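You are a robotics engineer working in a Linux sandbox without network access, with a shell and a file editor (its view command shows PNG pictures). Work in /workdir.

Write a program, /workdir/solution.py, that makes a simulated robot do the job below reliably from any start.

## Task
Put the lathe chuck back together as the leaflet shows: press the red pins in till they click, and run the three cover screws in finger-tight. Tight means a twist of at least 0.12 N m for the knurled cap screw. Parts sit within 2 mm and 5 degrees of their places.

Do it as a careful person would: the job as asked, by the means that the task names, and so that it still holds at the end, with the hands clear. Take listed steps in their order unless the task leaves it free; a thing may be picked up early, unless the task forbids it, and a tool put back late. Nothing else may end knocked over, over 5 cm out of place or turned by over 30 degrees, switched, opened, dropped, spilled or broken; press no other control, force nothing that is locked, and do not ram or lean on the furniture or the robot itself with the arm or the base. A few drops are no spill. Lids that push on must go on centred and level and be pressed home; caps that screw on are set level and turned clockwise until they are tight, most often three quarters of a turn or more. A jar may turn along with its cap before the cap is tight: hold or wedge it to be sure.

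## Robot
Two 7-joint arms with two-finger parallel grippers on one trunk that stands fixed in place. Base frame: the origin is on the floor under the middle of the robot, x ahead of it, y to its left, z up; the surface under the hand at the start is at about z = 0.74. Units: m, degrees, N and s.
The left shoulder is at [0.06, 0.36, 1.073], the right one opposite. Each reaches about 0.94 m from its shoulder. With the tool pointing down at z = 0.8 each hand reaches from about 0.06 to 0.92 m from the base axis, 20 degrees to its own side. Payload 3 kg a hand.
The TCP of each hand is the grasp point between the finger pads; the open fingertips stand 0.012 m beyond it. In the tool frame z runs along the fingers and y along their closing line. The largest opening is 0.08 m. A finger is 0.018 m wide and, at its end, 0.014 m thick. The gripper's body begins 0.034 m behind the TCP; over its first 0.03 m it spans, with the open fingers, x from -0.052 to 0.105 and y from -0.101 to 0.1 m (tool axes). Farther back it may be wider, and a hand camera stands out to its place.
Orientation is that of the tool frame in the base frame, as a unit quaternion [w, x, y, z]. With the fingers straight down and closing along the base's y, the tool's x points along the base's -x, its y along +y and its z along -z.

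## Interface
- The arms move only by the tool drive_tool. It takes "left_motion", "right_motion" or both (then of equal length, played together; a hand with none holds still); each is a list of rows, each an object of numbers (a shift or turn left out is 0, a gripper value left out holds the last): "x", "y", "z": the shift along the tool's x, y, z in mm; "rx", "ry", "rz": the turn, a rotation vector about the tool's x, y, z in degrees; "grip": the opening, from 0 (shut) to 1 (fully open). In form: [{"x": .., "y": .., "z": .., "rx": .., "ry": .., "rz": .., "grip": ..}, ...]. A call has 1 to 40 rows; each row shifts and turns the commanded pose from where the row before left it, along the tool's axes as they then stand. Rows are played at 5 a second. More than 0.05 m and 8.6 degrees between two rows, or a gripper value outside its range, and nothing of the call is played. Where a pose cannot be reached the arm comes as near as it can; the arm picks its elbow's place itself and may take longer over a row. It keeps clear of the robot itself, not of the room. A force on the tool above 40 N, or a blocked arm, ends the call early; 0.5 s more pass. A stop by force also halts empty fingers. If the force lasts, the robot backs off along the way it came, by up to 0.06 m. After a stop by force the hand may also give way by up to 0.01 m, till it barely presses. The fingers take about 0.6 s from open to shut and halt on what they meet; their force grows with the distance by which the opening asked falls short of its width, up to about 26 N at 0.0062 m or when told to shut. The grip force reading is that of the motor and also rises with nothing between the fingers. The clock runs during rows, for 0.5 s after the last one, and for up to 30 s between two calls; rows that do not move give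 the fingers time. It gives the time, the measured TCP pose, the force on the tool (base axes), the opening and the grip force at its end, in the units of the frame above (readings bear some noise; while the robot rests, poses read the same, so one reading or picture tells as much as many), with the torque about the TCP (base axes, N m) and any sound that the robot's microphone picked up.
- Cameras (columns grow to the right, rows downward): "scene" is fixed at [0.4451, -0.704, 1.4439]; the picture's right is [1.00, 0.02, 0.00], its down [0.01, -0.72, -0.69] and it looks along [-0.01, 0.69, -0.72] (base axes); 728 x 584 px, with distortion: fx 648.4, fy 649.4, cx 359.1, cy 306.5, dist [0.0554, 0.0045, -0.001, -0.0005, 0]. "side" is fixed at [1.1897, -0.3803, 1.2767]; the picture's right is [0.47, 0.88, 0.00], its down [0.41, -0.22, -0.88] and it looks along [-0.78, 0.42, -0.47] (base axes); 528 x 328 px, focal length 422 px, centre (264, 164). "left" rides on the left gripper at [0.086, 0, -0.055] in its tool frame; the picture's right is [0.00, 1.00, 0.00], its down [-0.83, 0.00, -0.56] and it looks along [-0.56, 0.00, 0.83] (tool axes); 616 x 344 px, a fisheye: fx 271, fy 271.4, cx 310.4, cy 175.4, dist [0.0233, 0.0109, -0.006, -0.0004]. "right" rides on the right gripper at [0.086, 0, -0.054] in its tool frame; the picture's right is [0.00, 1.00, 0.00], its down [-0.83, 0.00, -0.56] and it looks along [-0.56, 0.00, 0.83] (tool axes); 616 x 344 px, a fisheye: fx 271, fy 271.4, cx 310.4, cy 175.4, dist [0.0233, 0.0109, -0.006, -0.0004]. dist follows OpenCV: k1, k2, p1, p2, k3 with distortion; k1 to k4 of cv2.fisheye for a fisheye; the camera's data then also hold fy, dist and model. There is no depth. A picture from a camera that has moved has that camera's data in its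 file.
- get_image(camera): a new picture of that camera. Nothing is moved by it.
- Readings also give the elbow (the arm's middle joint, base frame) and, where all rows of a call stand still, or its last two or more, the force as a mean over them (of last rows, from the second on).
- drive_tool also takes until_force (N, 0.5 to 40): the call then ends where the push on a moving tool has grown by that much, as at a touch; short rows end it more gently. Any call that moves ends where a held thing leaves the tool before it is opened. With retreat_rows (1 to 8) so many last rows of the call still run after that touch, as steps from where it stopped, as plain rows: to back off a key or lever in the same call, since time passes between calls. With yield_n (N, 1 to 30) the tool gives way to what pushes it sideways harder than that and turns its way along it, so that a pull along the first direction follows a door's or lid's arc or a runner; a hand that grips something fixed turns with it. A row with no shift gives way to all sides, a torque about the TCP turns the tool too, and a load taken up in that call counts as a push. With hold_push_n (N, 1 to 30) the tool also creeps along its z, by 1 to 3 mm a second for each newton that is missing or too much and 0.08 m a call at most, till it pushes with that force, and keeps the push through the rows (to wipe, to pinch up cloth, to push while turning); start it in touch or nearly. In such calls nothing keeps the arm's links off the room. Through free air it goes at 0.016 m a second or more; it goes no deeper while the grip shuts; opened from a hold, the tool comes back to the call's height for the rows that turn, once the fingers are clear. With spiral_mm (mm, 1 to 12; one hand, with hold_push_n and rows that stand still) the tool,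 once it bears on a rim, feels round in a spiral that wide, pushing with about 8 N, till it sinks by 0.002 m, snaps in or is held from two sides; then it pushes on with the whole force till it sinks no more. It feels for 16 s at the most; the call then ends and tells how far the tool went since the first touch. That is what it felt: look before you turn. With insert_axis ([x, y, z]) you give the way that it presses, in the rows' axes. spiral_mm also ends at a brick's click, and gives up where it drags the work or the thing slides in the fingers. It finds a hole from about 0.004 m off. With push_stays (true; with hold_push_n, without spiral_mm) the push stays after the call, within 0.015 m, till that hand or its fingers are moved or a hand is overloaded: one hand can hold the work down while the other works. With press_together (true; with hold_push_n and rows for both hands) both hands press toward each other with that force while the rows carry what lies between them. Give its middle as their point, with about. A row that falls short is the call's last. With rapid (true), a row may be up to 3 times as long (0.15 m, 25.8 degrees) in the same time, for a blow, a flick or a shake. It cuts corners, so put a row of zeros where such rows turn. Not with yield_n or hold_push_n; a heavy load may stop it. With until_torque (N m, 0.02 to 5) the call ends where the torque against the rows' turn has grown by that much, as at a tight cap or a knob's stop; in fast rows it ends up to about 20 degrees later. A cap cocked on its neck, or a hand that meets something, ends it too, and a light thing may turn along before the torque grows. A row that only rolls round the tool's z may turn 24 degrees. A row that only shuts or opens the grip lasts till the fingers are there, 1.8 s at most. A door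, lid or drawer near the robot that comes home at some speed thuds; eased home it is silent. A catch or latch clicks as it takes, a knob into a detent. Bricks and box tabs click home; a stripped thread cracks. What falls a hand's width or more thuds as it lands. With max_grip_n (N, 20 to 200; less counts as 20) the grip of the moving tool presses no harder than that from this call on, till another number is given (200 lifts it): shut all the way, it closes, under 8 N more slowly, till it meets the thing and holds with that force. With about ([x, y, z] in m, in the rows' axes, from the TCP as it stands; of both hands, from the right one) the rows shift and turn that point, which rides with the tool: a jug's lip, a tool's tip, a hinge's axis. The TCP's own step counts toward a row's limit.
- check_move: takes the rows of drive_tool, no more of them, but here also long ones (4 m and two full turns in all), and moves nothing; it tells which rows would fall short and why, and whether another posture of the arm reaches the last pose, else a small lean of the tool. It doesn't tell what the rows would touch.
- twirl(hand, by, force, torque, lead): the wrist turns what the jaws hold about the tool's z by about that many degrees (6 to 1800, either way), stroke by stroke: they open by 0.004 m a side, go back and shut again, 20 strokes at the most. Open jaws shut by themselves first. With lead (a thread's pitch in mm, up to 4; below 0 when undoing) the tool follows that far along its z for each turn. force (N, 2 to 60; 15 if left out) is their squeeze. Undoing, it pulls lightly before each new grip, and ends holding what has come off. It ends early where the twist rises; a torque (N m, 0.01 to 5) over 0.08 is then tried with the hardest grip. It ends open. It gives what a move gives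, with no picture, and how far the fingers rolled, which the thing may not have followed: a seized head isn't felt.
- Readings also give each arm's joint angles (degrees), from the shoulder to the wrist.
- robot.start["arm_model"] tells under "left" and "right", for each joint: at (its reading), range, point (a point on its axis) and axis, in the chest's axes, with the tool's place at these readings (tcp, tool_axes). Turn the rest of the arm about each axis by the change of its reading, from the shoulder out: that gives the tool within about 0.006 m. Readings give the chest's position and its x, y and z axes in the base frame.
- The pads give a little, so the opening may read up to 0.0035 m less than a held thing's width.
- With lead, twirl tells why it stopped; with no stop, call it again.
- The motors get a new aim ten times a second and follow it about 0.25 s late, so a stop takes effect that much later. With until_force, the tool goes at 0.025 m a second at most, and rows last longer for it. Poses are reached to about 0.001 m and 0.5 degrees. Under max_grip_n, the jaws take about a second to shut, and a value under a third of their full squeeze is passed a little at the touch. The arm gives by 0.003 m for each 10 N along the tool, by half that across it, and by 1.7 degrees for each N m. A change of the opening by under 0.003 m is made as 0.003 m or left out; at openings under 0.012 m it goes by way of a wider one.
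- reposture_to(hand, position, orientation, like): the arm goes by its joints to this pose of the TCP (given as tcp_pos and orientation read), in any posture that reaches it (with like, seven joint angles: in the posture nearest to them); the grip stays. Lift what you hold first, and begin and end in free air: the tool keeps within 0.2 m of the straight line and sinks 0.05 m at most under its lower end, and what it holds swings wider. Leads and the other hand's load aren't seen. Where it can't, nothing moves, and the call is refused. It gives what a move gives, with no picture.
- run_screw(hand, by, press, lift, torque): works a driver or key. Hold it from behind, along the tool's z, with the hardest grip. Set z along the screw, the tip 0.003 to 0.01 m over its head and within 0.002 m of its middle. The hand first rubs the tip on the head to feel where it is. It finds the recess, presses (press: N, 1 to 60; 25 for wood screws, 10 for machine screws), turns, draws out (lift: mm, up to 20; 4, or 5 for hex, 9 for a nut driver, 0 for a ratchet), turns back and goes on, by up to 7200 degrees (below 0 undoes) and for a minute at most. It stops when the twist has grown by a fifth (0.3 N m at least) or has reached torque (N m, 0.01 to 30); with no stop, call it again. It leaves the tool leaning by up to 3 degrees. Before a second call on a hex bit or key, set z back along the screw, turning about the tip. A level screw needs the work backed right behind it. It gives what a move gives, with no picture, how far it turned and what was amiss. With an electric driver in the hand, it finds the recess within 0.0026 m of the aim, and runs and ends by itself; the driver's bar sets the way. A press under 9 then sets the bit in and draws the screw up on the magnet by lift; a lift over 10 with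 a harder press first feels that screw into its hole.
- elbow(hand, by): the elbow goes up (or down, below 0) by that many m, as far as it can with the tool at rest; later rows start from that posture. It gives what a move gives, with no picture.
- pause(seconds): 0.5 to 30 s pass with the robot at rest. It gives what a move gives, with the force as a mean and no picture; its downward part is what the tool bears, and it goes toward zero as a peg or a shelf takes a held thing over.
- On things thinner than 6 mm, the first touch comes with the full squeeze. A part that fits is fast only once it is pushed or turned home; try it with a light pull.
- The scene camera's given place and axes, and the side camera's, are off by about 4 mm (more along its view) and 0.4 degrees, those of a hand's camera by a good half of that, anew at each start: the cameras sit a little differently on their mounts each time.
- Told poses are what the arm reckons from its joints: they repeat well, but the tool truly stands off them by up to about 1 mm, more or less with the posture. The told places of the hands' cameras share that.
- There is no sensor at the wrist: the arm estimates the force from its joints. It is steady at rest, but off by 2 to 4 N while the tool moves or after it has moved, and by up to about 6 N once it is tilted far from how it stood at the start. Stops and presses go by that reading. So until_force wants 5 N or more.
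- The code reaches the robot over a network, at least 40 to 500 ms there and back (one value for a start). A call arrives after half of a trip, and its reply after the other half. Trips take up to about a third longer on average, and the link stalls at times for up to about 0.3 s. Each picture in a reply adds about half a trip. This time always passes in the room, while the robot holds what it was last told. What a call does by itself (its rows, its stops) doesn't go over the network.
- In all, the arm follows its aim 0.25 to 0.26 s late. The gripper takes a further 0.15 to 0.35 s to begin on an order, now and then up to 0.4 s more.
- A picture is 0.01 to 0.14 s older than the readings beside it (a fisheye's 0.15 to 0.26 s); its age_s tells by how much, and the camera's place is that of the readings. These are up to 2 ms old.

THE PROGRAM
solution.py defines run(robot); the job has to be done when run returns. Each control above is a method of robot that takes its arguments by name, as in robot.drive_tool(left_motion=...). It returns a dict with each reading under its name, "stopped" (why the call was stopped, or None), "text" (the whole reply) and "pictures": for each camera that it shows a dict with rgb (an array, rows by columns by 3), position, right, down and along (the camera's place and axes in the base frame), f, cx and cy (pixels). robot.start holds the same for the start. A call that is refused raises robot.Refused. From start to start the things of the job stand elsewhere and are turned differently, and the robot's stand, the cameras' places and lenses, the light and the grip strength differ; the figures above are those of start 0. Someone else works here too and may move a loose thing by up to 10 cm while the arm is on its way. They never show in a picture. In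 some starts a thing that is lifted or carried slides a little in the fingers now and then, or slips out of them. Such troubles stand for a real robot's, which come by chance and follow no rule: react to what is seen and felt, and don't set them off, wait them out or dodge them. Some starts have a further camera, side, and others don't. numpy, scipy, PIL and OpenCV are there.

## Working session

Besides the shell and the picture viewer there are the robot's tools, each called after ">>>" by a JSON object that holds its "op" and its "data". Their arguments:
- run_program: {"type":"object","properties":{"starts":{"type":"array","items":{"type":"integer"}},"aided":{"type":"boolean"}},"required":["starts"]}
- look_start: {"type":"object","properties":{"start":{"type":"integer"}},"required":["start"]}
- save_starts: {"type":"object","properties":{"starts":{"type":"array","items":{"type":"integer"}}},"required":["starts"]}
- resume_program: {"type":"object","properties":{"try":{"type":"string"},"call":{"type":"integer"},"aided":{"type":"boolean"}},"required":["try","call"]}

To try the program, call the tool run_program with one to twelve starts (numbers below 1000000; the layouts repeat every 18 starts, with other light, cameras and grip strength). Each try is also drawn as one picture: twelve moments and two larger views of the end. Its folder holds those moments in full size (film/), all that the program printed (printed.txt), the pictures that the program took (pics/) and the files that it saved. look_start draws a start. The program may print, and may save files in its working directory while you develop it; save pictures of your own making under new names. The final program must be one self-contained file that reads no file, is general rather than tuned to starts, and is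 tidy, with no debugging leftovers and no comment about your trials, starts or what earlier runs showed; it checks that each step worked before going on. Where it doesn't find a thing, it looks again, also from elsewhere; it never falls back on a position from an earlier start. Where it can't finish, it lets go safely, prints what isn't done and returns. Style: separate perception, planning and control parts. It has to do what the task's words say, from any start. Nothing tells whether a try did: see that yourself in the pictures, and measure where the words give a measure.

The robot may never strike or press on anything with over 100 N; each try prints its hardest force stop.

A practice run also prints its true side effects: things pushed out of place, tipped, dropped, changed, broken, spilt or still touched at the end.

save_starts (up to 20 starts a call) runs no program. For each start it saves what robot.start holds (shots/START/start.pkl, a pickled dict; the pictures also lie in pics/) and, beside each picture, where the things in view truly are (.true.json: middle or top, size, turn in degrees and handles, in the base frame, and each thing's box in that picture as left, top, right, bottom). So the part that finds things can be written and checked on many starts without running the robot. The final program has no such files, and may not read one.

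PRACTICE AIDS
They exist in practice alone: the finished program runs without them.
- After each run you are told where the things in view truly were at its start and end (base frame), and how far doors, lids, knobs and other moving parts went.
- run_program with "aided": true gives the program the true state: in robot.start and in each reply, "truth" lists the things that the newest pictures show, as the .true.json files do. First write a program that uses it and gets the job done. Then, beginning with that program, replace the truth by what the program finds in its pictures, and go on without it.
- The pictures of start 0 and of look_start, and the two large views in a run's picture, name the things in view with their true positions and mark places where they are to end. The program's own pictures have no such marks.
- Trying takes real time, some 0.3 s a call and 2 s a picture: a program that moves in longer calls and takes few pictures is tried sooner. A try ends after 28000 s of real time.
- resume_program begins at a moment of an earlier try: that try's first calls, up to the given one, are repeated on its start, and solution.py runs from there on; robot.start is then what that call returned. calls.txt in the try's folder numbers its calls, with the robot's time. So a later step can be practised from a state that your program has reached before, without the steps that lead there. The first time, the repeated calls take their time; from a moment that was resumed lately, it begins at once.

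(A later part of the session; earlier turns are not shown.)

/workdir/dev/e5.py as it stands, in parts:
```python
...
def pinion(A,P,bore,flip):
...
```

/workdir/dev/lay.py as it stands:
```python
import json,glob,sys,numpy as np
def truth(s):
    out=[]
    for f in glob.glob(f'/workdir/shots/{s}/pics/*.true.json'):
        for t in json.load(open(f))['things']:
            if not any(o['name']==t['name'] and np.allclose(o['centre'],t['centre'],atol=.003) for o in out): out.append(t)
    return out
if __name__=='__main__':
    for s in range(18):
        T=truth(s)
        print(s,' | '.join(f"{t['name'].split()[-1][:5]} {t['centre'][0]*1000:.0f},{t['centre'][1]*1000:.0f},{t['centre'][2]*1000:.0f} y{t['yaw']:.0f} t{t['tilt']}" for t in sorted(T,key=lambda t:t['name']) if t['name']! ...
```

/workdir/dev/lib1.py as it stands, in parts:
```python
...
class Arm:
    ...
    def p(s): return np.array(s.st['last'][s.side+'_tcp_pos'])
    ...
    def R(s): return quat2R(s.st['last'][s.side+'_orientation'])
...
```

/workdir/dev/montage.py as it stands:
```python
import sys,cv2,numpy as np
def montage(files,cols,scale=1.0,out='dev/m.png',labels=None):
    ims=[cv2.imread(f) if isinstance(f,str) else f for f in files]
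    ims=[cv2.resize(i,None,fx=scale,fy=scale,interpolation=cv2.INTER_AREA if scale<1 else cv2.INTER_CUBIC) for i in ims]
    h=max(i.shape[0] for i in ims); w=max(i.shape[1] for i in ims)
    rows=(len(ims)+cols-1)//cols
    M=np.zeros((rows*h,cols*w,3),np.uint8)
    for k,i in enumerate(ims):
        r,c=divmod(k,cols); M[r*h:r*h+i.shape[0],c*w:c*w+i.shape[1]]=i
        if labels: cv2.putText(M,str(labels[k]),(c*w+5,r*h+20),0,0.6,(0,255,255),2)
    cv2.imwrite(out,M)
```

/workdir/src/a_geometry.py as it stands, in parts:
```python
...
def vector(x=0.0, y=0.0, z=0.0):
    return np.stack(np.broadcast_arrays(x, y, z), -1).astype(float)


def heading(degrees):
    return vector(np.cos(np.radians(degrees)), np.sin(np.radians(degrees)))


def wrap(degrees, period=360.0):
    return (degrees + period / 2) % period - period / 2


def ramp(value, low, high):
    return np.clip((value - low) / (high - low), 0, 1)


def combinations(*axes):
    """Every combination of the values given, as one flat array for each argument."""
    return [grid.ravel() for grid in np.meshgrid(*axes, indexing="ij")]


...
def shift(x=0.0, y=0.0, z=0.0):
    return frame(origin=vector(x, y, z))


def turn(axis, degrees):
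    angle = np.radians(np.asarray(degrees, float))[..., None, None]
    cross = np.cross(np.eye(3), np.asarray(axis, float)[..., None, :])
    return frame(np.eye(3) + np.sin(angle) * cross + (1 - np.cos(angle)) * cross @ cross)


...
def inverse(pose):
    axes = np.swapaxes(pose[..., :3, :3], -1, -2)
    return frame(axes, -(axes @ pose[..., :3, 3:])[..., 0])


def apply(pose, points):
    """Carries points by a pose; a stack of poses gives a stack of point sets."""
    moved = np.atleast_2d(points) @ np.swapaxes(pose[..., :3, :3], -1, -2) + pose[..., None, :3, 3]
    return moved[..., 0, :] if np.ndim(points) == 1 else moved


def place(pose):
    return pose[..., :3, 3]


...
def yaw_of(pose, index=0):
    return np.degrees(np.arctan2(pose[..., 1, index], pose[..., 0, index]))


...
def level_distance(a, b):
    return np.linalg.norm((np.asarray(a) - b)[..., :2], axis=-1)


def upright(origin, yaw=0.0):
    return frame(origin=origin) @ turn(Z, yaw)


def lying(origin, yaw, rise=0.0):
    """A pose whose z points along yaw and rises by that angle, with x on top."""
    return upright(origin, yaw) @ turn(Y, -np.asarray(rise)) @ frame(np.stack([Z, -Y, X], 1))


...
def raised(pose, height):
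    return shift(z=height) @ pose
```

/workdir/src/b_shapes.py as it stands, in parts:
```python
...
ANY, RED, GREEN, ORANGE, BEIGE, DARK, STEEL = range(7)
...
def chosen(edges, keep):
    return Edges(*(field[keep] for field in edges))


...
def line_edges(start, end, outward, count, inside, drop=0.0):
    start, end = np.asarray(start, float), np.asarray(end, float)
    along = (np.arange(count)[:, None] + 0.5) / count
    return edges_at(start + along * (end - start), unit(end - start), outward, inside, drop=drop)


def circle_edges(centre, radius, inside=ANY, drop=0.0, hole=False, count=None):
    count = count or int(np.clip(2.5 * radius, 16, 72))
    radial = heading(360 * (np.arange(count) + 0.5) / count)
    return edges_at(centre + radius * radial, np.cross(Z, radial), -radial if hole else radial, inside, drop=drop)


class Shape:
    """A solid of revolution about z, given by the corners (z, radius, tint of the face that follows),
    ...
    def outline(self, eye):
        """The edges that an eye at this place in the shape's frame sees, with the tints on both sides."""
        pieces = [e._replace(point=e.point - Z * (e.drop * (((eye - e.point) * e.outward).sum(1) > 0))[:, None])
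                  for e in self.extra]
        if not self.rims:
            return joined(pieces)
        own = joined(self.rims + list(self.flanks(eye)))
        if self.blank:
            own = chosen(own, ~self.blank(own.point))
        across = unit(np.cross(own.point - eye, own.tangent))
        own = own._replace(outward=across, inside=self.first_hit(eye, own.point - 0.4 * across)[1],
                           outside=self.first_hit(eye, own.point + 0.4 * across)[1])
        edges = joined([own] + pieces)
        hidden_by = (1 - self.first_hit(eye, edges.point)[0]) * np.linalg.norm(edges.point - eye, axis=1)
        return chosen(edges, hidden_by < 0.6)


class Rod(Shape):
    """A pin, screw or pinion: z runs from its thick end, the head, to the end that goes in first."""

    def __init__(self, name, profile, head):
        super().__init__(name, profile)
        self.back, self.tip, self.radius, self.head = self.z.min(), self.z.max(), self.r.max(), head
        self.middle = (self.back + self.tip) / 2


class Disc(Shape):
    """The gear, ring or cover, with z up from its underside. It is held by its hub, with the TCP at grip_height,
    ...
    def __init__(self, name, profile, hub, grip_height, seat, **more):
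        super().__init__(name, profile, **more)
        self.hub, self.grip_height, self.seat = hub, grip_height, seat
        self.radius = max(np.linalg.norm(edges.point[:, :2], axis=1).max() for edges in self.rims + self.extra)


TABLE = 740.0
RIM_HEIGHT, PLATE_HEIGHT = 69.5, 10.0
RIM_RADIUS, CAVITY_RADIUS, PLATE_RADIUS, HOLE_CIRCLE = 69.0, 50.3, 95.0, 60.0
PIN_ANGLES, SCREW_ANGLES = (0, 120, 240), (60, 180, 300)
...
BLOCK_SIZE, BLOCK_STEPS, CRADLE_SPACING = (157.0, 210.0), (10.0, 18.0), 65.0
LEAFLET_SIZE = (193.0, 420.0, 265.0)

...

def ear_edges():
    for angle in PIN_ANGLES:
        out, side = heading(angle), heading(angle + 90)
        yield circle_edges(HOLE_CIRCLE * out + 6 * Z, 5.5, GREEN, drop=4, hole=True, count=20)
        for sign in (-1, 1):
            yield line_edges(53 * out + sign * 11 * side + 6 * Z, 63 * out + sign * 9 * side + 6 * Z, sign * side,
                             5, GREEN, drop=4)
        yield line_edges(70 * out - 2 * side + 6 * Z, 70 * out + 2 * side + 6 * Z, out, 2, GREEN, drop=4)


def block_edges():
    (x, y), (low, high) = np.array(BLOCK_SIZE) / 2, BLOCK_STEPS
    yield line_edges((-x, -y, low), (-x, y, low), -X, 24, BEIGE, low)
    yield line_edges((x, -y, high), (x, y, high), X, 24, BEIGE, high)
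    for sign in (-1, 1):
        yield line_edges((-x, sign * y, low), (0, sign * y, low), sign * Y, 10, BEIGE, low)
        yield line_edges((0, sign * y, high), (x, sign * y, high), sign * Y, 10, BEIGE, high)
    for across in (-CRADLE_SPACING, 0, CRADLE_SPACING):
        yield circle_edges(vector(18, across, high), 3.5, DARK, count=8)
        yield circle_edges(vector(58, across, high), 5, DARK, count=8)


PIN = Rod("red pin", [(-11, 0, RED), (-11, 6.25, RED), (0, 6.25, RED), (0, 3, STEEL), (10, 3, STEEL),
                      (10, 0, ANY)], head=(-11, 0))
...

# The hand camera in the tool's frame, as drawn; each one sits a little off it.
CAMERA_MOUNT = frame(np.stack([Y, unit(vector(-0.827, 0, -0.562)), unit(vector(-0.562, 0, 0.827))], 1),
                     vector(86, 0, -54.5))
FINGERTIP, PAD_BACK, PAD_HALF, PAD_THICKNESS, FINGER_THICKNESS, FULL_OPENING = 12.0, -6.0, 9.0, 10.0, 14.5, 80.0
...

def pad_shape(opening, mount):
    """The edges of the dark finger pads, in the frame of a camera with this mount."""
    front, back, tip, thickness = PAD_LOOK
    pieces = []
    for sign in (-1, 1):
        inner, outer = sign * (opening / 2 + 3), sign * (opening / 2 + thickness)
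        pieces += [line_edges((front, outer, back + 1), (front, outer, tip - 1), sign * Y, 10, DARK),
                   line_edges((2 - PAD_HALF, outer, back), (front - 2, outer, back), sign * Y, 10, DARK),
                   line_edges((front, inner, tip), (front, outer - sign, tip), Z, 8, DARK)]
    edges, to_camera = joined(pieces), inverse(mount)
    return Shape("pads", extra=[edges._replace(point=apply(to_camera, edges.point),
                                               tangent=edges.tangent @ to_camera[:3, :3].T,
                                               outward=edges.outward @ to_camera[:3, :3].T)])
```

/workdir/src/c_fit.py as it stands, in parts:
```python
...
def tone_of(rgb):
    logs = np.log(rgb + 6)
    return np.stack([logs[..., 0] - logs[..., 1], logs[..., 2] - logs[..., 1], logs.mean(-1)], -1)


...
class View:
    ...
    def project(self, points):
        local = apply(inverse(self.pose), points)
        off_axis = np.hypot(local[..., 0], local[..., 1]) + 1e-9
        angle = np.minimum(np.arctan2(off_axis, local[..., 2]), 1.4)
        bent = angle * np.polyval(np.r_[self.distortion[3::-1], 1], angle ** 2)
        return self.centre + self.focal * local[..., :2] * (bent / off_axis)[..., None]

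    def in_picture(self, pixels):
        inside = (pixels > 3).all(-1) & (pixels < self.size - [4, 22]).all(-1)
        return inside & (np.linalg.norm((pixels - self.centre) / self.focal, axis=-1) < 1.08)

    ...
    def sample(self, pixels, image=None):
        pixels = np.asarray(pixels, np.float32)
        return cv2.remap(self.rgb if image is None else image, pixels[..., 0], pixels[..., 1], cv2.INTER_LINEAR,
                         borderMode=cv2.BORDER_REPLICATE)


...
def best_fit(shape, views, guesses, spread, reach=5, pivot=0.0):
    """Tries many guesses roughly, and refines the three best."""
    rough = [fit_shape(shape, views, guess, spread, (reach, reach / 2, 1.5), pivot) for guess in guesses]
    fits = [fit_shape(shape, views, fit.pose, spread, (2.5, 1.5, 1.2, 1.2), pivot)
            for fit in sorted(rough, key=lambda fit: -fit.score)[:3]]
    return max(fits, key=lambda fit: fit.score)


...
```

View /workdir/dev/m1.png

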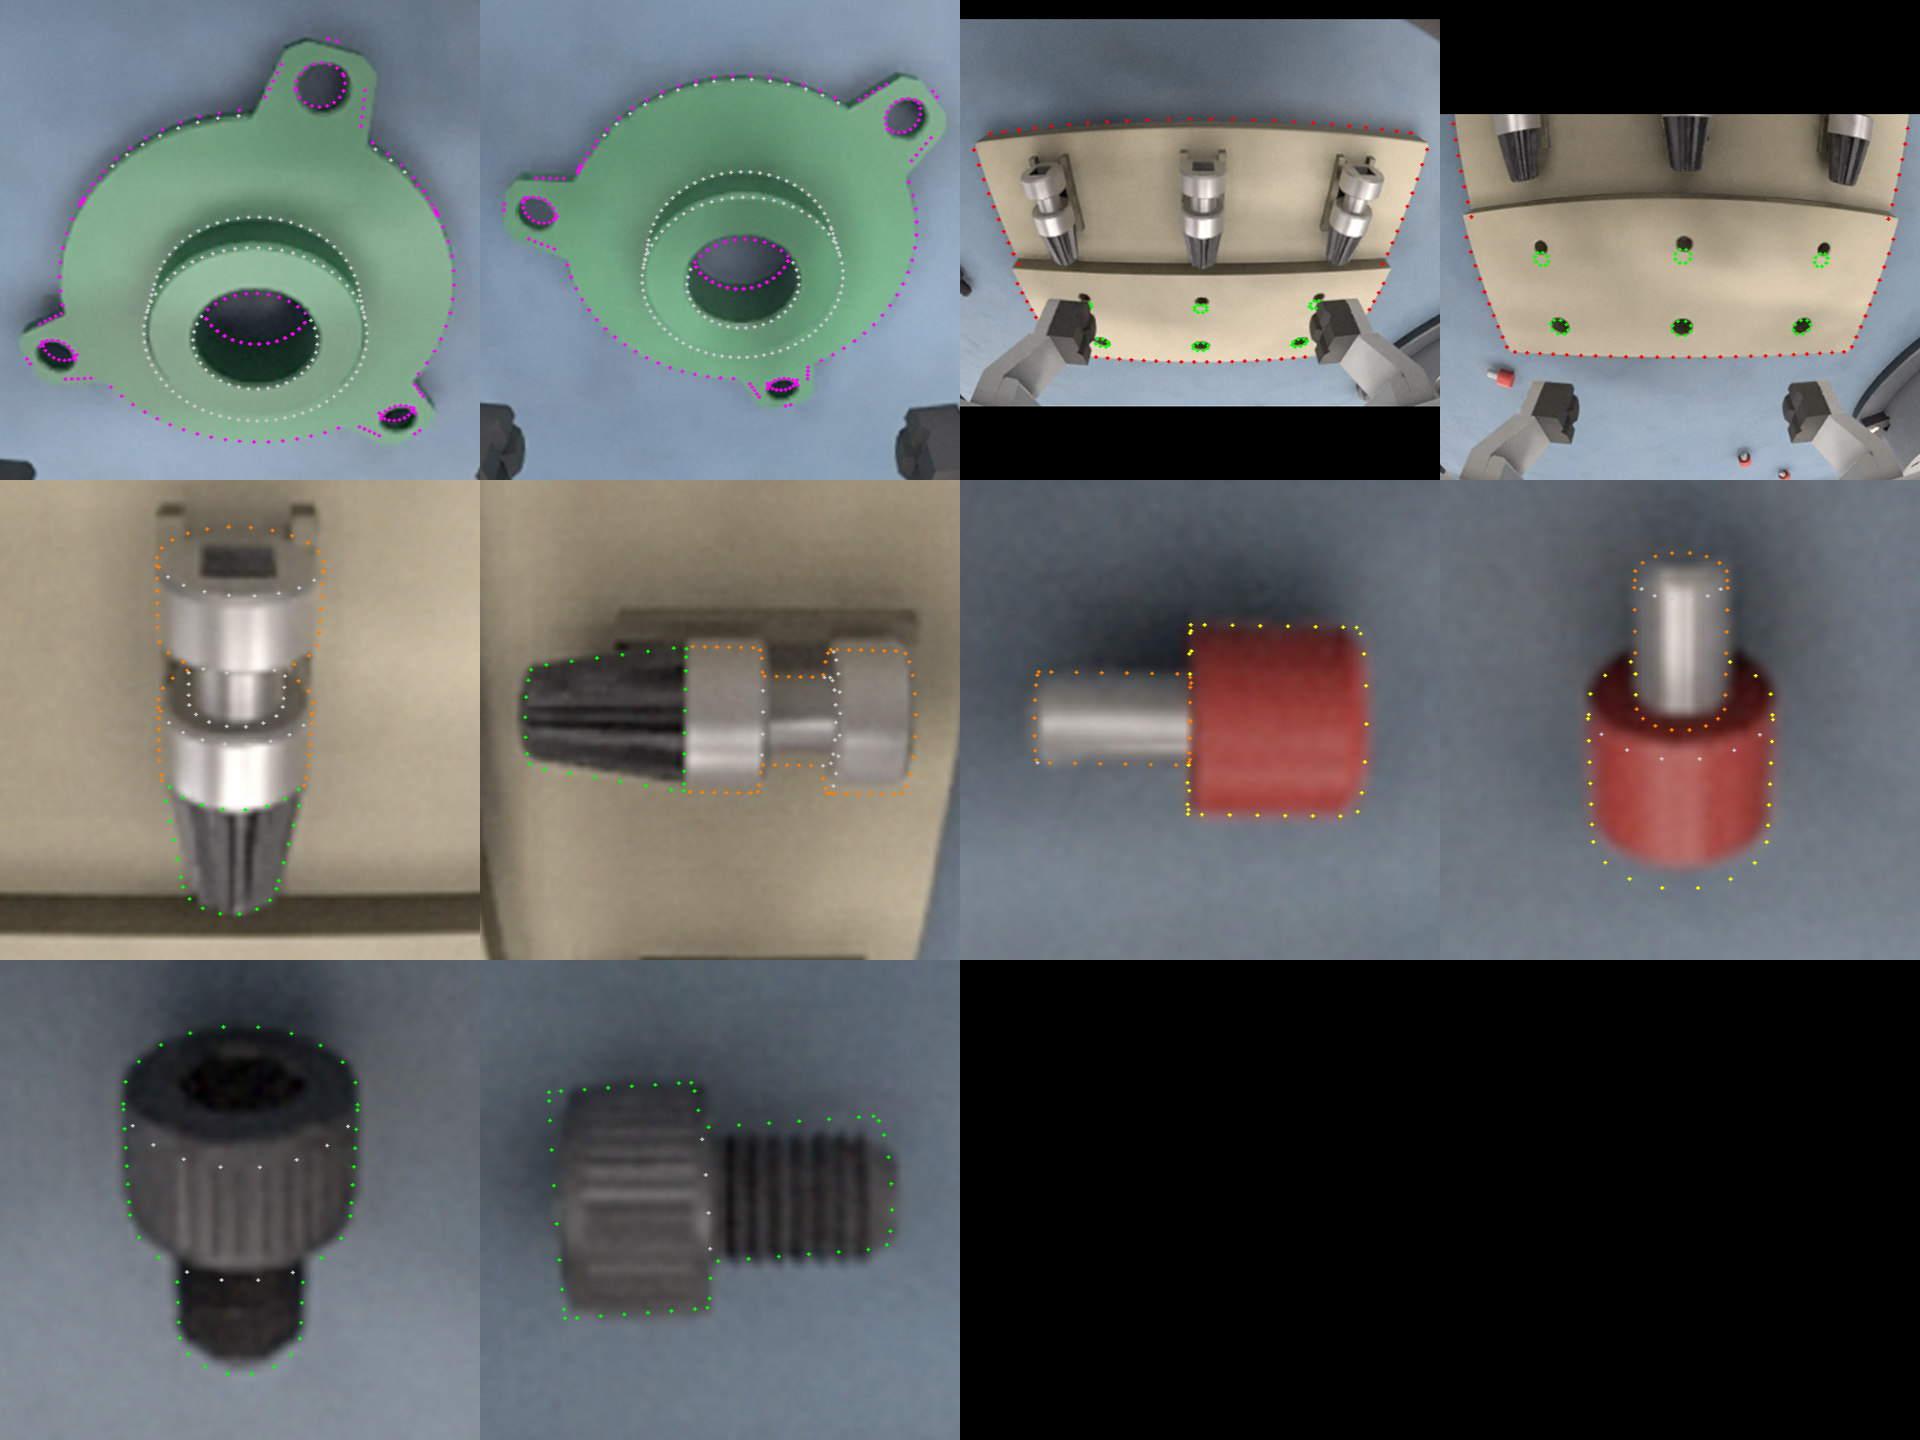

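```bash
cd /workdir && python - <<'E'
s=open('src/b_shapes.py').read()
i=s.index('PIN = Rod('); j=s.index('# The hand camera in')
s=s[:i]+'''def leaflet_edges():
    x, y, height = LEAFLET_SIZE[0] / 2, LEAFLET_SIZE[1] / 2, LEAFLET_SIZE[2]
    yield line_edges((-x, -y, 0), (-x, y, 0), -X, 30, STEEL)
    for sign in (-1, 1):
        yield line_edges((-x, sign * y, 0), (-x / 2, sign * y, height / 2), sign * Y, 15, STEEL)


PIN = Rod("red pin", [(-10.8, 0, RED), (-10.8, 5.9, RED), (0, 6.25, RED), (0, 2.9, STEEL), (9.9, 2.8, STEEL),
                      (9.9, 0, ANY)], head=(-11, 0))
SCREW = Rod("screw", [(-10, 0, DARK), (-10, 7.9, DARK), (0, 8, DARK), (0, 4.6, DARK), (13, 4.2, DARK),
                      (13, 0, ANY)], head=(-10, 0), extra=[circle_edges(-10 * Z, 4.2, DARK, count=12)])
PINION = Rod("pinion", [(0, 0, STEEL), (0, 8.8, STEEL), (9, 8.9, STEEL), (9, 5.5, STEEL), (18, 5.5, STEEL),
                        (18, 9, STEEL), (27, 9, DARK), (46.3, 5.6, DARK), (46.3, 0, ANY)], head=(0, 27))
GEAR = Disc("scroll gear", [(0, 19.9, DARK), (0, 49.7, DARK), (7.4, 49.5, DARK), (10.3, 26, DARK),
                            (23.2, 25.8, DARK), (23.2, 20.3, DARK), (0, 19.9, ANY)],
            hub=52, grip_height=27, seat=-36.0)
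RING = Disc("thrust ring", [(0, 20.3, ORANGE), (0, 25.8, ORANGE), (7.8, 25.6, ORANGE), (7.8, 20.5, ORANGE),
                            (0, 20.3, ANY)], hub=52, grip_height=13.5, seat=-11.7)
COVER = Disc("cover", [(0, 14.9, GREEN), (2.3, 52.1, GREEN), (6.5, 51.7, GREEN), (6.5, 27, GREEN),
                       (19.4, 26.9, GREEN), (19.4, 15.4, GREEN), (0, 14.9, ANY)],
             hub=54, grip_height=22.5, seat=-2.0, extra=ear_edges(), blank=under_ear)
CHUCK = Shape("chuck", [(PLATE_TOP - PLATE_HEIGHT, PLATE_RADIUS, DARK), (PLATE_TOP, PLATE_RADIUS, DARK),
                        (PLATE_TOP, RIM_RADIUS, STEEL), (0, RIM_RADIUS, STEEL), (0, CAVITY_RADIUS + 0.8, STEEL),
                        (CAVITY_FLOOR, CAVITY_RADIUS, STEEL), (CAVITY_FLOOR, 0, ANY)],
              extra=[circle_edges(HOLE_CIRCLE * heading(angle), radius, DARK)
                     for angles, radius in ((PIN_ANGLES, 3.75), (SCREW_ANGLES, 5.25)) for angle in angles],
              blank=lambda points: (points[:, 2] < -30) & (np.hypot(points[:, 0], points[:, 1]) < RIM_RADIUS + 1))
BLOCK = Shape("block", extra=block_edges())
LEAFLET = Shape("leaflet", extra=leaflet_edges())

'''+s[j:]
s=s.replace("RIM_RADIUS, CAVITY_RADIUS, PLATE_RADIUS, HOLE_CIRCLE = 69.0, 50.3, 95.0, 60.0","PLATE_TOP, CAVITY_FLOOR = PLATE_HEIGHT - RIM_HEIGHT, -36.0\nRIM_RADIUS, CAVITY_RADIUS, PLATE_RADIUS, HOLE_CIRCLE = 69.0, 50.3, 97.5, 60.0")
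s=s.replace("vector(18, across, high), 3.5","vector(13, across, high), 3.3").replace("vector(58, across, high), 5,","vector(58.5, across, high), 5,")
i=s.index('def ear_edges'); j=s.index('def block_edges')
s=s[:i]+'''def ear_edges():
    for angle in PIN_ANGLES:
        out, side, top = heading(angle), heading(angle + 90), 6.5 * Z
        yield circle_edges(HOLE_CIRCLE * out + top, 5.5, GREEN, drop=4.2, hole=True, count=20)
        yield line_edges(69.3 * out - 3 * side + top, 69.3 * out + 3 * side + top, out, 3, GREEN, drop=4.2)
        for sign in (-1, 1):
            yield line_edges(53 * out + sign * 12.2 * side + top, 63 * out + sign * 10 * side + top, sign * side,
                             5, GREEN, drop=4.2)


'''+s[j:]
s=s.replace('''    def __init__(self, name, profile, head):
        super().__init__(name, profile)''','''    def __init__(self, name, profile, head, **more):
        super().__init__(name, profile, **more)''')
s=s.replace("        self.hub, self.grip_height, self.seat = hub, grip_height, seat\n","        self.hub, self.grip_height, self.seat = hub, grip_height, seat\n        self.back, self.tip, self.middle = 0.0, self.z.max(), self.z.max() / 2\n")
s=s.replace("vector(86, 0, -54.5))","vector(85.7, 0, -53.8))")
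s=s.replace('''def pad_shape(opening, mount):
    """The edges of the dark finger pads, in the frame of a camera with this mount."""''','''def pad_shape(opening, mount):
    """The edges of the dark finger pads, in the frame of a camera with this mount."""''')
open('src/b_shapes.py','w').write(s)
E
cat > src/d_scene.py <<'E'
# ======================================================================================================
# Perception: what stands where on the table
# ======================================================================================================

class Part:
    """A part of the job, where it was last seen, and whether it has been put in its place."""

    def __init__(self, shape, pose, fitted=False):
        self.shape, self.pose, self.fitted = shape, pose, fitted

    @property
    def centre(self):
        return apply(self.pose, self.shape.middle * Z)


def box_distance(points, low, high):
    beyond = np.maximum(np.subtract(low, points), points - high)
    return np.linalg.norm(np.maximum(beyond, 0), axis=-1) + np.minimum(beyond.max(-1), 0)


def tube_distance(points, bottom, top, outer, inner=-np.inf):
    radial_axial = np.stack([np.hypot(points[..., 0], points[..., 1]), points[..., 2]], -1)
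    return box_distance(radial_axial, (inner, bottom), (outer, top))


class Scene:
    """The chuck (from the middle of its rim), the parts block, the leaflet and the parts."""

    def __init__(self):
        self.chuck = self.block = self.leaflet = self.free_table = None
        self.parts = []

    def loose(self, shape):
        return [part for part in self.parts if part.shape is shape and not part.fitted]

    def support(self, points):
        """The height of the table, chuck plate or block under the points."""
        height = np.full(np.shape(points)[:-1], TABLE)
        if self.chuck is not None:
            height[level_distance(points, place(self.chuck)) < PLATE_RADIUS] += PLATE_HEIGHT
        if self.block is not None:
            local = apply(inverse(self.block), points)
            over = (np.abs(local[..., :2]) < np.array(BLOCK_SIZE) / 2).all(-1)
            height = np.where(over, TABLE + np.where(local[..., 0] > 0, BLOCK_STEPS[1], BLOCK_STEPS[0]), height)
        return height

    def clearance(self, points, ignore=()):
        """The distance from each point to the nearest thing that stands on the table, up to about 60 mm."""
        flat = points.reshape(-1, 3)
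        room = np.minimum(1000.0 - flat[:, 0] + np.maximum(flat[:, 2] - 1150, 0), 200)
        for pose, extent, distance in self.obstacles(ignore):
            near = np.flatnonzero((flat[:, 2] < pose[2, 3] + extent + 60)
                                  & (np.abs(flat[:, :2] - place(pose)[:2]) < extent + 60).all(1))
            if len(near):
                room[near] = np.minimum(room[near], distance(apply(inverse(pose), flat[near])))
        return room.reshape(points.shape[:-1])

    def obstacles(self, ignore):
        if self.chuck is not None:
            yield self.chuck, PLATE_RADIUS, chuck_distance
        if self.block is not None:
            yield self.block, BLOCK_SIZE[1], block_distance
        if self.leaflet is not None:
            yield self.leaflet, LEAFLET_SIZE[2], leaflet_distance
        for part in self.parts:
            if part not in ignore:
                yield part.pose, max(part.shape.radius, part.shape.tip), part.shape.distance


def chuck_distance(points):
    clamps = [box_distance(apply(turn(Z, -angle), points), (RIM_RADIUS, -8, PLATE_TOP), (97, 8, PLATE_TOP + 12))
              for angle in SCREW_ANGLES]
    return np.min(clamps + [tube_distance(points, -RIM_HEIGHT, PLATE_TOP, PLATE_RADIUS),
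                            tube_distance(points, PLATE_TOP, CAVITY_FLOOR, RIM_RADIUS),
                            tube_distance(points, PLATE_TOP, 0, RIM_RADIUS, CAVITY_RADIUS),
                            tube_distance(points, PLATE_TOP, -4, 19)], 0)


def block_distance(points):
    x, y = np.array(BLOCK_SIZE) / 2
    return np.minimum(box_distance(points, (-x, -y, 0), (x, y, BLOCK_STEPS[0])),
                      box_distance(points, (0, -y, 0), (x, y, BLOCK_STEPS[1])))


def leaflet_distance(points):
    half, height = LEAFLET_SIZE[0] / 2, LEAFLET_SIZE[2]
    off_face = ((np.abs(points[:, 0]) - half) * height + points[:, 2] * half) / np.hypot(half, height)
    return np.max([off_face, np.abs(points[:, 1]) - LEAFLET_SIZE[1] / 2, points[:, 2] - height], 0) - 4


def hull_mask(view, points):
    mask = np.zeros(view.rgb.shape[:2], np.uint8)
    cv2.fillConvexPoly(mask, cv2.convexHull(view.project(points).round().astype(np.int32)), 1)
    return mask


def hidden_mask(view, scene):
    """Where the fingers, the leaflet and the chuck's body hide the table in a picture."""
    rows, columns = np.indices(view.rgb.shape[:2])
    tip = view.project(apply(view.tool, vector(PAD_HALF, view.opening / 2 - 6, FINGERTIP + 4)))
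    mask = ((rows > tip[1]) & (np.abs(columns - view.centre[0]) > tip[0] - view.centre[0])).astype(np.uint8)
    if scene.chuck is not None:
        rim = (RIM_RADIUS + 3) * heading(np.arange(0, 360, 10))
        mask |= hull_mask(view, apply(scene.chuck, np.vstack([rim + 2 * Z, rim + (PLATE_TOP + 12) * Z])))
    if scene.leaflet is not None:
        depth, width, height = LEAFLET_SIZE
        up, side = combinations(np.linspace(0, 1, 8), (-1, 1))
        for along in np.linspace(-width / 2 + 17, width / 2 - 17, 11):
            mask |= hull_mask(view, apply(scene.leaflet, np.vstack(
                [vector(side * (depth / 2 * (1 - up) + 5), along + end, up * (height + 6)) for end in (-23, 23)])))
    return mask


class Chart:
    """The views laid together as seen from straight above, and how far each cell looks like each kind of surface."""
    CELL = 2.5
    GRID = vector(*np.meshgrid(np.arange(150, 1000, CELL), np.arange(-720, 720, CELL), indexing="ij"))

    def __init__(self, views, scene, height):
        self.points = self.GRID + vector(z=height)
        total, weights = 0, 1e-6
        for view in views:
            pixels, sight = view.project(self.points), place(view.pose) - self.points
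            seen = view.in_picture(pixels) & (view.sample(pixels, hidden_mask(view, scene) * np.float32(1)) == 0)
            tone = tone_of(view.rgb)
            around = cv2.medianBlur(np.clip(45 * tone[..., 2], 0, 255).astype(np.uint8), 41) / np.float32(45)
            layers = view.sample(pixels, np.dstack([tone, tone[..., 2] - around]))
            layers[..., :3] -= self.table_tone(layers[seen][:, :3])
            weight = seen * (400 * sight[..., 2] / (sight ** 2).sum(-1)) ** 4
            total, weights = total + layers * weight[..., None], weights + weight
        red, blue, light, contrast = np.moveaxis(total / weights[..., None], -1, 0)
        seen, warm = weights > 1e-3, ramp(red - blue, 0.10, 0.22)
        self.red = ramp(red + blue, 0.2, 0.6)
        self.green = ramp(-red - blue, 0.22, 0.42)
        self.orange = ramp(np.minimum(red, -blue), 0.22, 0.36)
        self.beige = ramp(-blue, 0.21, 0.27) * ramp(red, 0.08, 0.16) * (1 - self.orange)
        self.grey = warm * ramp(-blue, 0.29, 0.23) * (1 - self.red)
        self.pale, self.dusky = self.grey * ramp(light, -0.6, -0.2), self.grey * ramp(light, 0.1, -0.25)
        self.dark = ramp(contrast, -0.15, -0.65) * (1 - self.red) * (1 - self.green) * (1 - self.orange)
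        self.table = seen * (1 - warm) * (1 - self.green) * (1 - self.dark) * ramp(light, -1.0, -0.6)

    @staticmethod
    def table_tone(tones):
        """The table is the large, bright, blue surface."""
        tones = tones[tones[:, 2] > np.percentile(tones[:, 2], 90) - 0.9]
        blueness = tones[:, 1] - tones[:, 0]
        return np.median(tones[blueness > np.percentile(blueness, 92) - 0.14], 0)

    def mean(self, layer, region, extent, yaw=0.0):
        """The mean of a layer over a region, given as a test of (x, y), laid on every cell in turn."""
        steps = np.arange(-int(extent / self.CELL), int(extent / self.CELL) + 1) * self.CELL
        local = apply(turn(Z, -yaw), vector(*np.meshgrid(steps, steps, indexing="ij")))
        kernel = region(local[..., 0], local[..., 1]).astype(np.float32)
        return cv2.filter2D(layer.astype(np.float32), -1, kernel / kernel.sum(), borderType=cv2.BORDER_CONSTANT)

    def ring_mean(self, layer, inner, outer):
        return self.mean(layer, lambda x, y: (np.hypot(x, y) >= inner) & (np.hypot(x, y) <= outer), outer)

    def box_mean(self, layer, x_range, half_width, yaw):
        return self.mean(layer, lambda x, y: (x >= x_range[0]) & (x <= x_range[1]) & (np.abs(y) <= half_width),
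                         np.hypot(np.abs(x_range).max(), half_width), yaw)

    def peaks(self, score_at, least, count, apart, yaws=(0.0,)):
        """The best places by a score that may depend on the yaw, as poses on the chart's surface."""
        scores = np.array([score_at(yaw) for yaw in yaws])
        best, found = scores.max(0), []
        while len(found) < count and best.max() > least:
            cell = np.unravel_index(best.argmax(), best.shape)
            found.append(upright(self.points[cell], yaws[scores[:, cell[0], cell[1]].argmax()]))
            best[level_distance(self.points, self.points[cell]) < apart] = 0
        return found


ON_TABLE = (8, 8, 0.5, 0.01, 0.01, 5)


def find_leaflet(views, chart):
    front, half = -LEAFLET_SIZE[0] / 2, LEAFLET_SIZE[1] / 2

    def score(yaw):
        foot = chart.box_mean(chart.pale, (front, front + 40), half, yaw)
        return 2 * foot - chart.box_mean(chart.pale, (front - 30, front + 40), half + 30, yaw) - 0.5
    guesses = chart.peaks(score, 0.3, 2, 80, np.arange(-40, 41, 4))
    return best_fit(LEAFLET, views, guesses, ON_TABLE, reach=8).pose if guesses else None


def find_block(views, chart):
    x, y = np.array(BLOCK_SIZE) / 2
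    for guess in chart.peaks(lambda yaw: chart.box_mean(chart.beige, (-x, x), y, yaw), 0.45, 1, 1, range(0, 180, 6)):
        guesses = raised(guess, TABLE - guess[2, 3]) @ turn(Z, (0, 180, -4, 176, 4, 184))
        return best_fit(BLOCK, views, guesses, ON_TABLE).pose
    return None


def find_chuck(views, scene):
    chart = Chart(views, scene, TABLE + RIM_HEIGHT)
    score = chart.ring_mean(chart.pale, 50, RIM_RADIUS) - chart.ring_mean(chart.pale, 105, 135)
    guesses = [peak @ shift(*nudge) @ turn(Z, yaw) for peak in chart.peaks(lambda _: score, 0.25, 2, 100)
               for nudge in ((0, 0), (12, 0), (-12, 0), (0, 12), (0, -12)) for yaw in (0, 30)]
    if not guesses:
        return None
    centred = best_fit(CHUCK, views, guesses, (10, 10, 1, 0.01, 0.01, 5), reach=7)
    fit = best_fit(CHUCK, views, centred.pose @ turn(Z, np.arange(0, 120, 5)), (2, 2, 1, 0.01, 0.01, 3), reach=2.5)
    return fit.pose if fit.score > 0.17 else None


def cradles(block):
    """The poses in which the block's three cradles hold a pinion."""
    return block @ lying(vector(-66.3, np.array([-1, 0, 1]) * CRADLE_SPACING, 21), 0)


def find_discs(views, chart, wanted):
    scores = {GEAR: lambda: chart.ring_mean(chart.dusky, 24, 47) - chart.ring_mean(chart.dusky, 56, 66),
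              RING: lambda: chart.ring_mean(chart.orange, 20, 26) - chart.ring_mean(chart.orange, 32, 40),
              COVER: lambda: chart.ring_mean(chart.green, 18, 50)}
    for shape in wanted:
        for peak in chart.peaks(lambda _: scores[shape](), 0.2, 1, 1):
            yaws = np.arange(0, 120, 12) if shape is COVER else [0]
            yield Part(shape, best_fit(shape, views, raised(peak, -7) @ turn(Z, yaws), (6, 6, 3, 3, 3, 6)).pose)


def find_rods(chart, scene, wanted):
    """Likely places of the pinions, pins and screws, the likeliest first. A close look tells how each lies."""
    def away_from(parts):
        return np.min([np.ones(chart.points.shape[:2])] + [
            part.shape.distance(apply(inverse(part.pose), chart.points)) > 4 for part in parts], 0)

    bare = np.maximum(chart.table, scene.support(chart.points) > TABLE)
    clear = away_from(scene.parts) * ramp(chart.ring_mean(bare, 14, 45), 0.3, 0.55)
    found = []
    if PINION in wanted:
        steel = np.maximum(chart.grey, chart.dark) * (level_distance(chart.points, place(scene.chuck)) > PLATE_RADIUS)
        for peak in chart.peaks(lambda yaw: clear * (2 * chart.box_mean(steel, (-20, 20), 7, yaw) - 1.5 * chart.box_mean(
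                steel, (-30, 30), 18, yaw)), 0.6, wanted[PINION] + 1, 35, range(0, 180, 15)):
            found.append(Part(PINION, lying(place(peak) + 3 * Z, yaw_of(peak)) @ shift(z=-PINION.middle)))
        clear = clear * away_from(found)
    dark = chart.dark * (chuck_distance(apply(inverse(scene.chuck), chart.points)) > 3)
    for shape, score, least in ((PIN, chart.ring_mean(chart.red, 0, 5), 0.12),
                                (SCREW, chart.ring_mean(dark, 0, 8) - chart.ring_mean(dark, 18, 26) / 2, 0.25)):
        if shape in wanted:
            found += [Part(shape, lying(place(peak), 0) @ shift(z=-shape.middle))
                      for peak in chart.peaks(lambda _: clear * score, least, wanted[shape] + 1, 15)]
    return found


def read_scene(scene, views, wanted):
    """Brings the scene up to date from overview pictures. `wanted` tells how many of each part are still loose."""
    scene.leaflet = scene.block = None
    chart = Chart(views, scene, TABLE)
    scene.leaflet = find_leaflet(views, chart)
    if scene.chuck is None:
        scene.chuck = find_chuck(views, scene)
    if scene.chuck is None:
        return
    scene.block = find_block(views, Chart(views, scene, TABLE + np.mean(BLOCK_STEPS)))
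    chart = Chart(views, scene, scene.support(Chart.GRID) + 7)
    scene.free_table = chart.points[chart.ring_mean(chart.table, 0, 45) > 0.93] * [1, 1, 0] + TABLE * Z
    scene.parts = [part for part in scene.parts if part.fitted]
    scene.parts += find_discs(views, chart, [shape for shape in (GEAR, RING, COVER) if shape in wanted])
    scene.parts += find_rods(chart, scene, wanted)


E
python - <<'E'
s=open('/workdir/src/b_shapes.py').read()
s=s.replace('''        return chosen(edges, hidden_by < 0.6)
''','''        return chosen(edges, hidden_by < 0.6)

    def distance(self, points):
        """The distance from points in the shape's frame to a stack of cylinders that holds it."""
        return np.min([tube_distance(points, min(z0, z1), max(z0, z1), max(r0, r1))
                       for z0, z1, r0, r1 in zip(self.z, self.z[1:], self.r, self.r[1:]) if z1 > z0 + 3], 0)
''')
s=s.replace('''        self.radius = max(np.linalg.norm(edges.point[:, :2], axis=1).max() for edges in self.rims + self.extra)
''','''        self.radius = max(np.linalg.norm(edges.point[:, :2], axis=1).max() for edges in self.rims + self.extra)

    def distance(self, points):
        return np.minimum(super().distance(points), tube_distance(points, 0, 6.5, self.radius))
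''')
open('/workdir/src/b_shapes.py','w').write(s)
s=open('/workdir/src/d_scene.py').read()
i=s.index('def box_distance'); j=s.index('class Scene')
blk=s[i:j]; s=s[:i]+s[j:]
open('/workdir/src/d_scene.py','w').write(s)
open('/workdir/src/a_geometry.py','a').write(blk)
E
cat > dev/t3.py <<'E'
from core import *
def check(s,V,out=None):
    sc=Scene(); t=time.time(); read_scene(sc,V,{GEAR:1,RING:1,COVER:1,PINION:3,PIN:3,SCREW:3}); T=truth(s%18)
    msg=f'{s} t{time.time()-t:.1f} chuck {place(sc.chuck)} {wrap(yaw_of(sc.chuck),120):.1f}' if sc.chuck is not None else f'{s} NO CHUCK'
    for nm,po in (('leaflet',sc.leaflet),('block',sc.block)):
        tt=[t for t in T if nm in t['name']]
        if po is None: msg+=f' NO {nm}'
        elif tt: msg+=f" {nm[0]} {place(po)[:2]-1000*np.array(tt[0]['centre'][:2])} {wrap(yaw_of(po)-tt[0]['yaw']-90):.1f}"
    for sh,nm in ((GEAR,'gear'),(RING,'ring'),(COVER,'cover'),(PINION,'pinion'),(PIN,'retaining'),(SCREW,'screw')):
        C=1000*np.array([t['centre'] for t in T if nm in t['name']]); msg+=f' {nm[:4]}:'+','.join((lambda d:f'{d:.0f}' if d<15 else f'X{p.centre[:2].round()}')(level_distance(C,p.centre).min()) for p in sc.loose(sh))
    print(msg); return sc
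if __name__=='__main__':
  out=[]
  for s in (5,6,7,9,11,16):
    L=sorted(glob.glob(f'runs/012_start{s}/pics/*_left.png'))[1:]; R=sorted(glob.glob(f'runs/012_start{s}/pics/*_right.png'))[1:]
    V=[view(f) for f in (R[1],R[3],L[1],L[3])]; sc=check(s,V)
    ch=Chart(V,sc,sc.support(Chart.GRID)+7)
    im=np.dstack([ch.table*.6+ch.grey*.3+ch.beige*.3,ch.green+ch.orange*.6+ch.grey*.3+ch.beige*.7+ch.dark,ch.red+ch.orange+ch.grey*.3+ch.beige*.7])
    out.append((np.clip(im,0,1)*255).astype(np.uint8)[::-1,::-1].copy())
  montage(out,3,1.1,'dev/m1.png')
E
python dev/t3.py
```

```text
5 t5.7 chuck [469.1  -50.79 807.71] 0.1 l [-1.06 -1.16] -0.1 b [-1.19 -1.74] -0.4 gear:1 ring:2 cove:9 pini:3,5,9,X[ 525. -255.] reta:5,6,7 scre:3,2,X[ 448. -422.],9
6 t5.9 chuck [618.7   48.65 809.21] 0.1 l [-495.76   66.54] 2.4 b [-1.57 -0.92] 0.1 gear:3 ring:2 cove:10 pini:X[ 818. -205.],X[ 682. -118.],1,2 reta:7,6 scre:1,3,X[ 632. -158.],10
7 t5.7 chuck [469.78  -1.21 808.39] -0.1 l [ 0.57 -4.01] 0.0 b [-1.42 -1.38] -0.0 gear:2 ring:1 cove:12 pini:3,3,3,X[ 530. -158.] reta:6,6,6 scre:3,8,2,8
9 t5.8 chuck [518.15  99.42 809.63] -0.1 l [-0.72 -2.1 ] -0.5 b [-2.73  0.02] -0.5 gear:2 ring:2 cove:8 pini:1,5,2,X[ 545. -152.] reta:4,8,5 scre:4,6,X[ 445. -155.],X[462. -92.]
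11 t6.0 chuck [468.93  49.26 809.07] 0.1 l [-0.24 -0.69] 0.2 b [-1.98 -1.63] 0.1 gear:1 ring:2 cove:10 pini:1,3,3,X[ 568. -155.] reta:6,6,7,14 scre:2,6,0,X[ 472. -175.]
16 t5.8 chuck [519.15 -49.96 809.68] 0.2 l [-0.31  1.65] -0.4 b [-0.97  0.22] -0.3 gear:3 ring:2 cove:9 pini:1,1,2,X[ 605. -252.] reta:4,6,7,11 scre:4,6,3,X[695. 550.]
```

View /workdir/dev/m1.png

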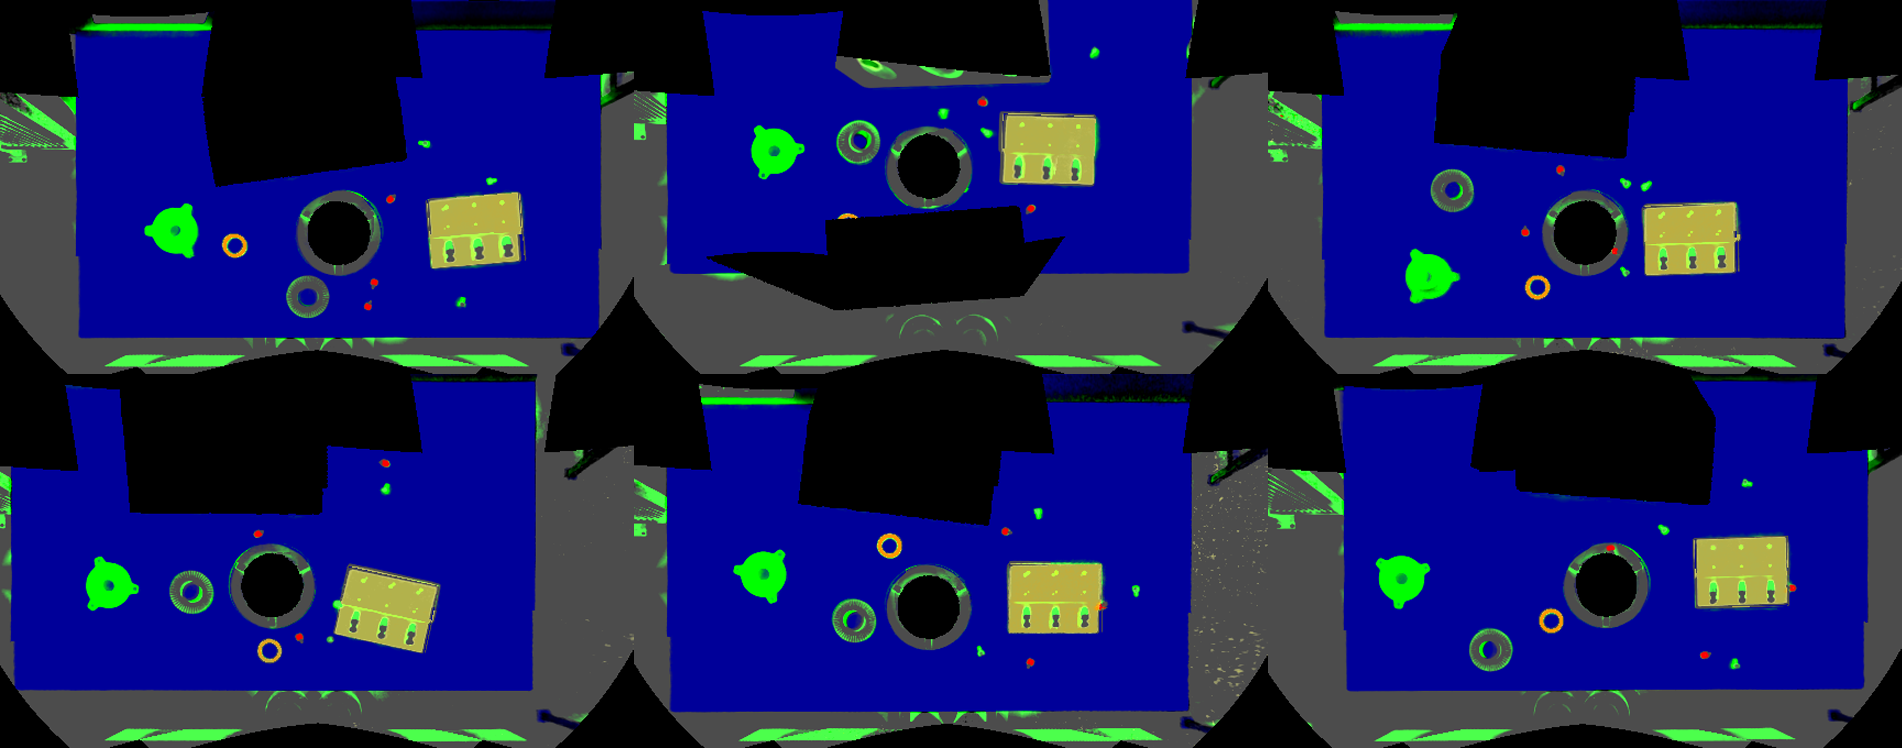

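```bash
cd /workdir && python - <<'E'
s=open('src/d_scene.py').read()
s=s.replace('''        seen, warm = weights > 1e-3, ramp(red - blue, 0.10, 0.22)
''','''        warm = ramp(red - blue, 0.10, 0.22)
        self.table = (weights > 1e-3) * (1 - warm) * ramp(-red - blue, 0.42, 0.22) * ramp(light, -0.9, -0.5)
        on_table = self.table_top()
        red, blue, contrast, warm = red * on_table, blue * on_table, contrast * on_table, warm * on_table
''')
s=s.replace('''        self.table = seen * (1 - warm) * (1 - self.green) * (1 - self.dark) * ramp(light, -1.0, -0.6)
''','''        self.table *= on_table * (1 - self.dark)

    def table_top(self):
        """The cells within the table's outline."""
        solid = cv2.morphologyEx((self.table > 0.5).astype(np.uint8), cv2.MORPH_OPEN, np.ones((15, 15), np.uint8))
        if solid.any():
            cv2.fillConvexPoly(solid, cv2.convexHull(cv2.findNonZero(solid)), 1)
        return solid
''')
i=s.index('def find_rods'); j=s.index('def read_scene')
s=s[:i]+'''def find_rods(chart, scene, wanted):
    """The likeliest places of the pinions, pins and screws. A close look has to tell how each one lies."""
    def away_from(parts, gap):
        return np.min([np.ones(chart.points.shape[:2])] + [
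            part.shape.distance(apply(inverse(part.pose), chart.points)) > gap for part in parts], 0)

    def guesses(shape, score_at, least, apart, yaws=(0.0,)):
        doubt = 0.6 ** sum(level_distance(chart.points, spot) < 12 for kind, spot in scene.dismissed if kind is shape)
        count = wanted.get(shape, 0) - sum(part.shape is shape for part in found)
        return [Part(shape, lying(place(peak), yaw_of(peak)) @ shift(z=-shape.middle))
                for peak in chart.peaks(lambda yaw: doubt * clear * score_at(yaw), least, count, apart, yaws)]

    plain = chuck_distance(apply(inverse(scene.chuck), chart.points)) > 3
    steel, found = np.maximum(chart.grey, chart.dark), []
    if scene.block is not None:
        cradled = [Part(PINION, pose) for pose in cradles(scene.block)]
        found += [part for part in cradled if steel[away_from([part], -1) == 0].mean() > 0.55]
        plain = plain * away_from(cradled, 9)
        for hole in apply(scene.block, BLOCK_HOLES):
            plain = plain * (level_distance(chart.points, hole) > 7)
    bare = np.maximum(chart.table, scene.support(chart.points) > TABLE)
    clear = away_from(scene.parts, 3) * ramp(chart.ring_mean(bare, 14, 45), 0.25, 0.5)
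    bar = steel * away_from(found, 9) * (level_distance(chart.points, place(scene.chuck)) > PLATE_RADIUS + 2)
    found += guesses(PINION, lambda yaw: 1.3 * chart.box_mean(bar, (-21, 21), 7, yaw)
                     - 0.8 * chart.box_mean(bar, (-32, 32), 20, yaw), 0.35, 35, range(0, 180, 15))
    dark = chart.dark * plain * away_from(found, 4)
    found += guesses(PIN, lambda _: chart.ring_mean(chart.red, 0, 5), 0.12, 14)
    return found + guesses(SCREW, lambda _: chart.ring_mean(dark, 0, 8) - chart.ring_mean(dark, 18, 26) / 2, 0.15, 18)


'''+s[j:]
s=s.replace("        self.parts = []\n","        self.parts = []\n        self.dismissed = []  # (shape, place) where a close look found no such part\n")
s=s.replace('''        scores = np.array([score_at(yaw) for yaw in yaws])
''','''        scores = np.array([score_at(yaw) for yaw in yaws[:len(yaws) if count > 0 else 1]])
''')
open('src/d_scene.py','w').write(s)
s=open('src/b_shapes.py').read()
s=s.replace('''    for across in (-CRADLE_SPACING, 0, CRADLE_SPACING):
        yield circle_edges(vector(13, across, high), 3.3, DARK, count=8)
        yield circle_edges(vector(58.5, across, high), 5, DARK, count=8)
''','''    for hole in BLOCK_HOLES:
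        yield circle_edges(hole, 5 if hole[0] > 30 else 3.3, DARK, count=8)
''')
s=s.replace("LEAFLET_SIZE = (","BLOCK_HOLES = vector(*combinations((13, 58.5), (-CRADLE_SPACING, 0, CRADLE_SPACING), BLOCK_STEPS[1]))\nLEAFLET_SIZE = (")
open('src/b_shapes.py','w').write(s)
E
python dev/t3.py
```

```text
5 t5.5 chuck [469.1  -50.79 807.71] 0.1 l [-1.06 -1.16] -0.1 b [-1.19 -1.74] -0.4 gear:1 ring:2 cove:9 pini:2,1,1 reta:5,6,7 scre:3,2,9
6 t5.9 chuck [618.7   48.65 809.21] 0.1 l [ 0.07 48.18] -0.4 b [-1.57 -0.92] 0.1 gear:3 ring:2 cove:10 pini:2,2,2 reta:7,6,4 scre:1,3,10
7 t5.4 chuck [469.78  -1.21 808.39] -0.1 l [ 0.57 -4.01] 0.0 b [-1.42 -1.38] -0.0 gear:2 ring:1 cove:12 pini:2,1,1 reta:6,6,6 scre:3,8,2
9 t6.6 chuck [518.15  99.42 809.63] -0.1 l [-0.72 -2.1 ] -0.5 b [-2.73  0.02] -0.5 gear:2 ring:2 cove:8 pini:3,2,2 reta:4,8,5 scre:4,6,2
11 t6.2 chuck [468.93  49.26 809.07] 0.1 l [-0.24 -0.69] 0.2 b [-1.98 -1.63] 0.1 gear:1 ring:2 cove:10 pini:2,3,3 reta:6,6,7 scre:2,6,0
16 t6.1 chuck [519.15 -49.96 809.68] 0.2 l [-0.31  1.65] -0.4 b [-0.97  0.22] -0.3 gear:3 ring:2 cove:9 pini:0,0,0 reta:4,6,7 scre:4,6,3
```

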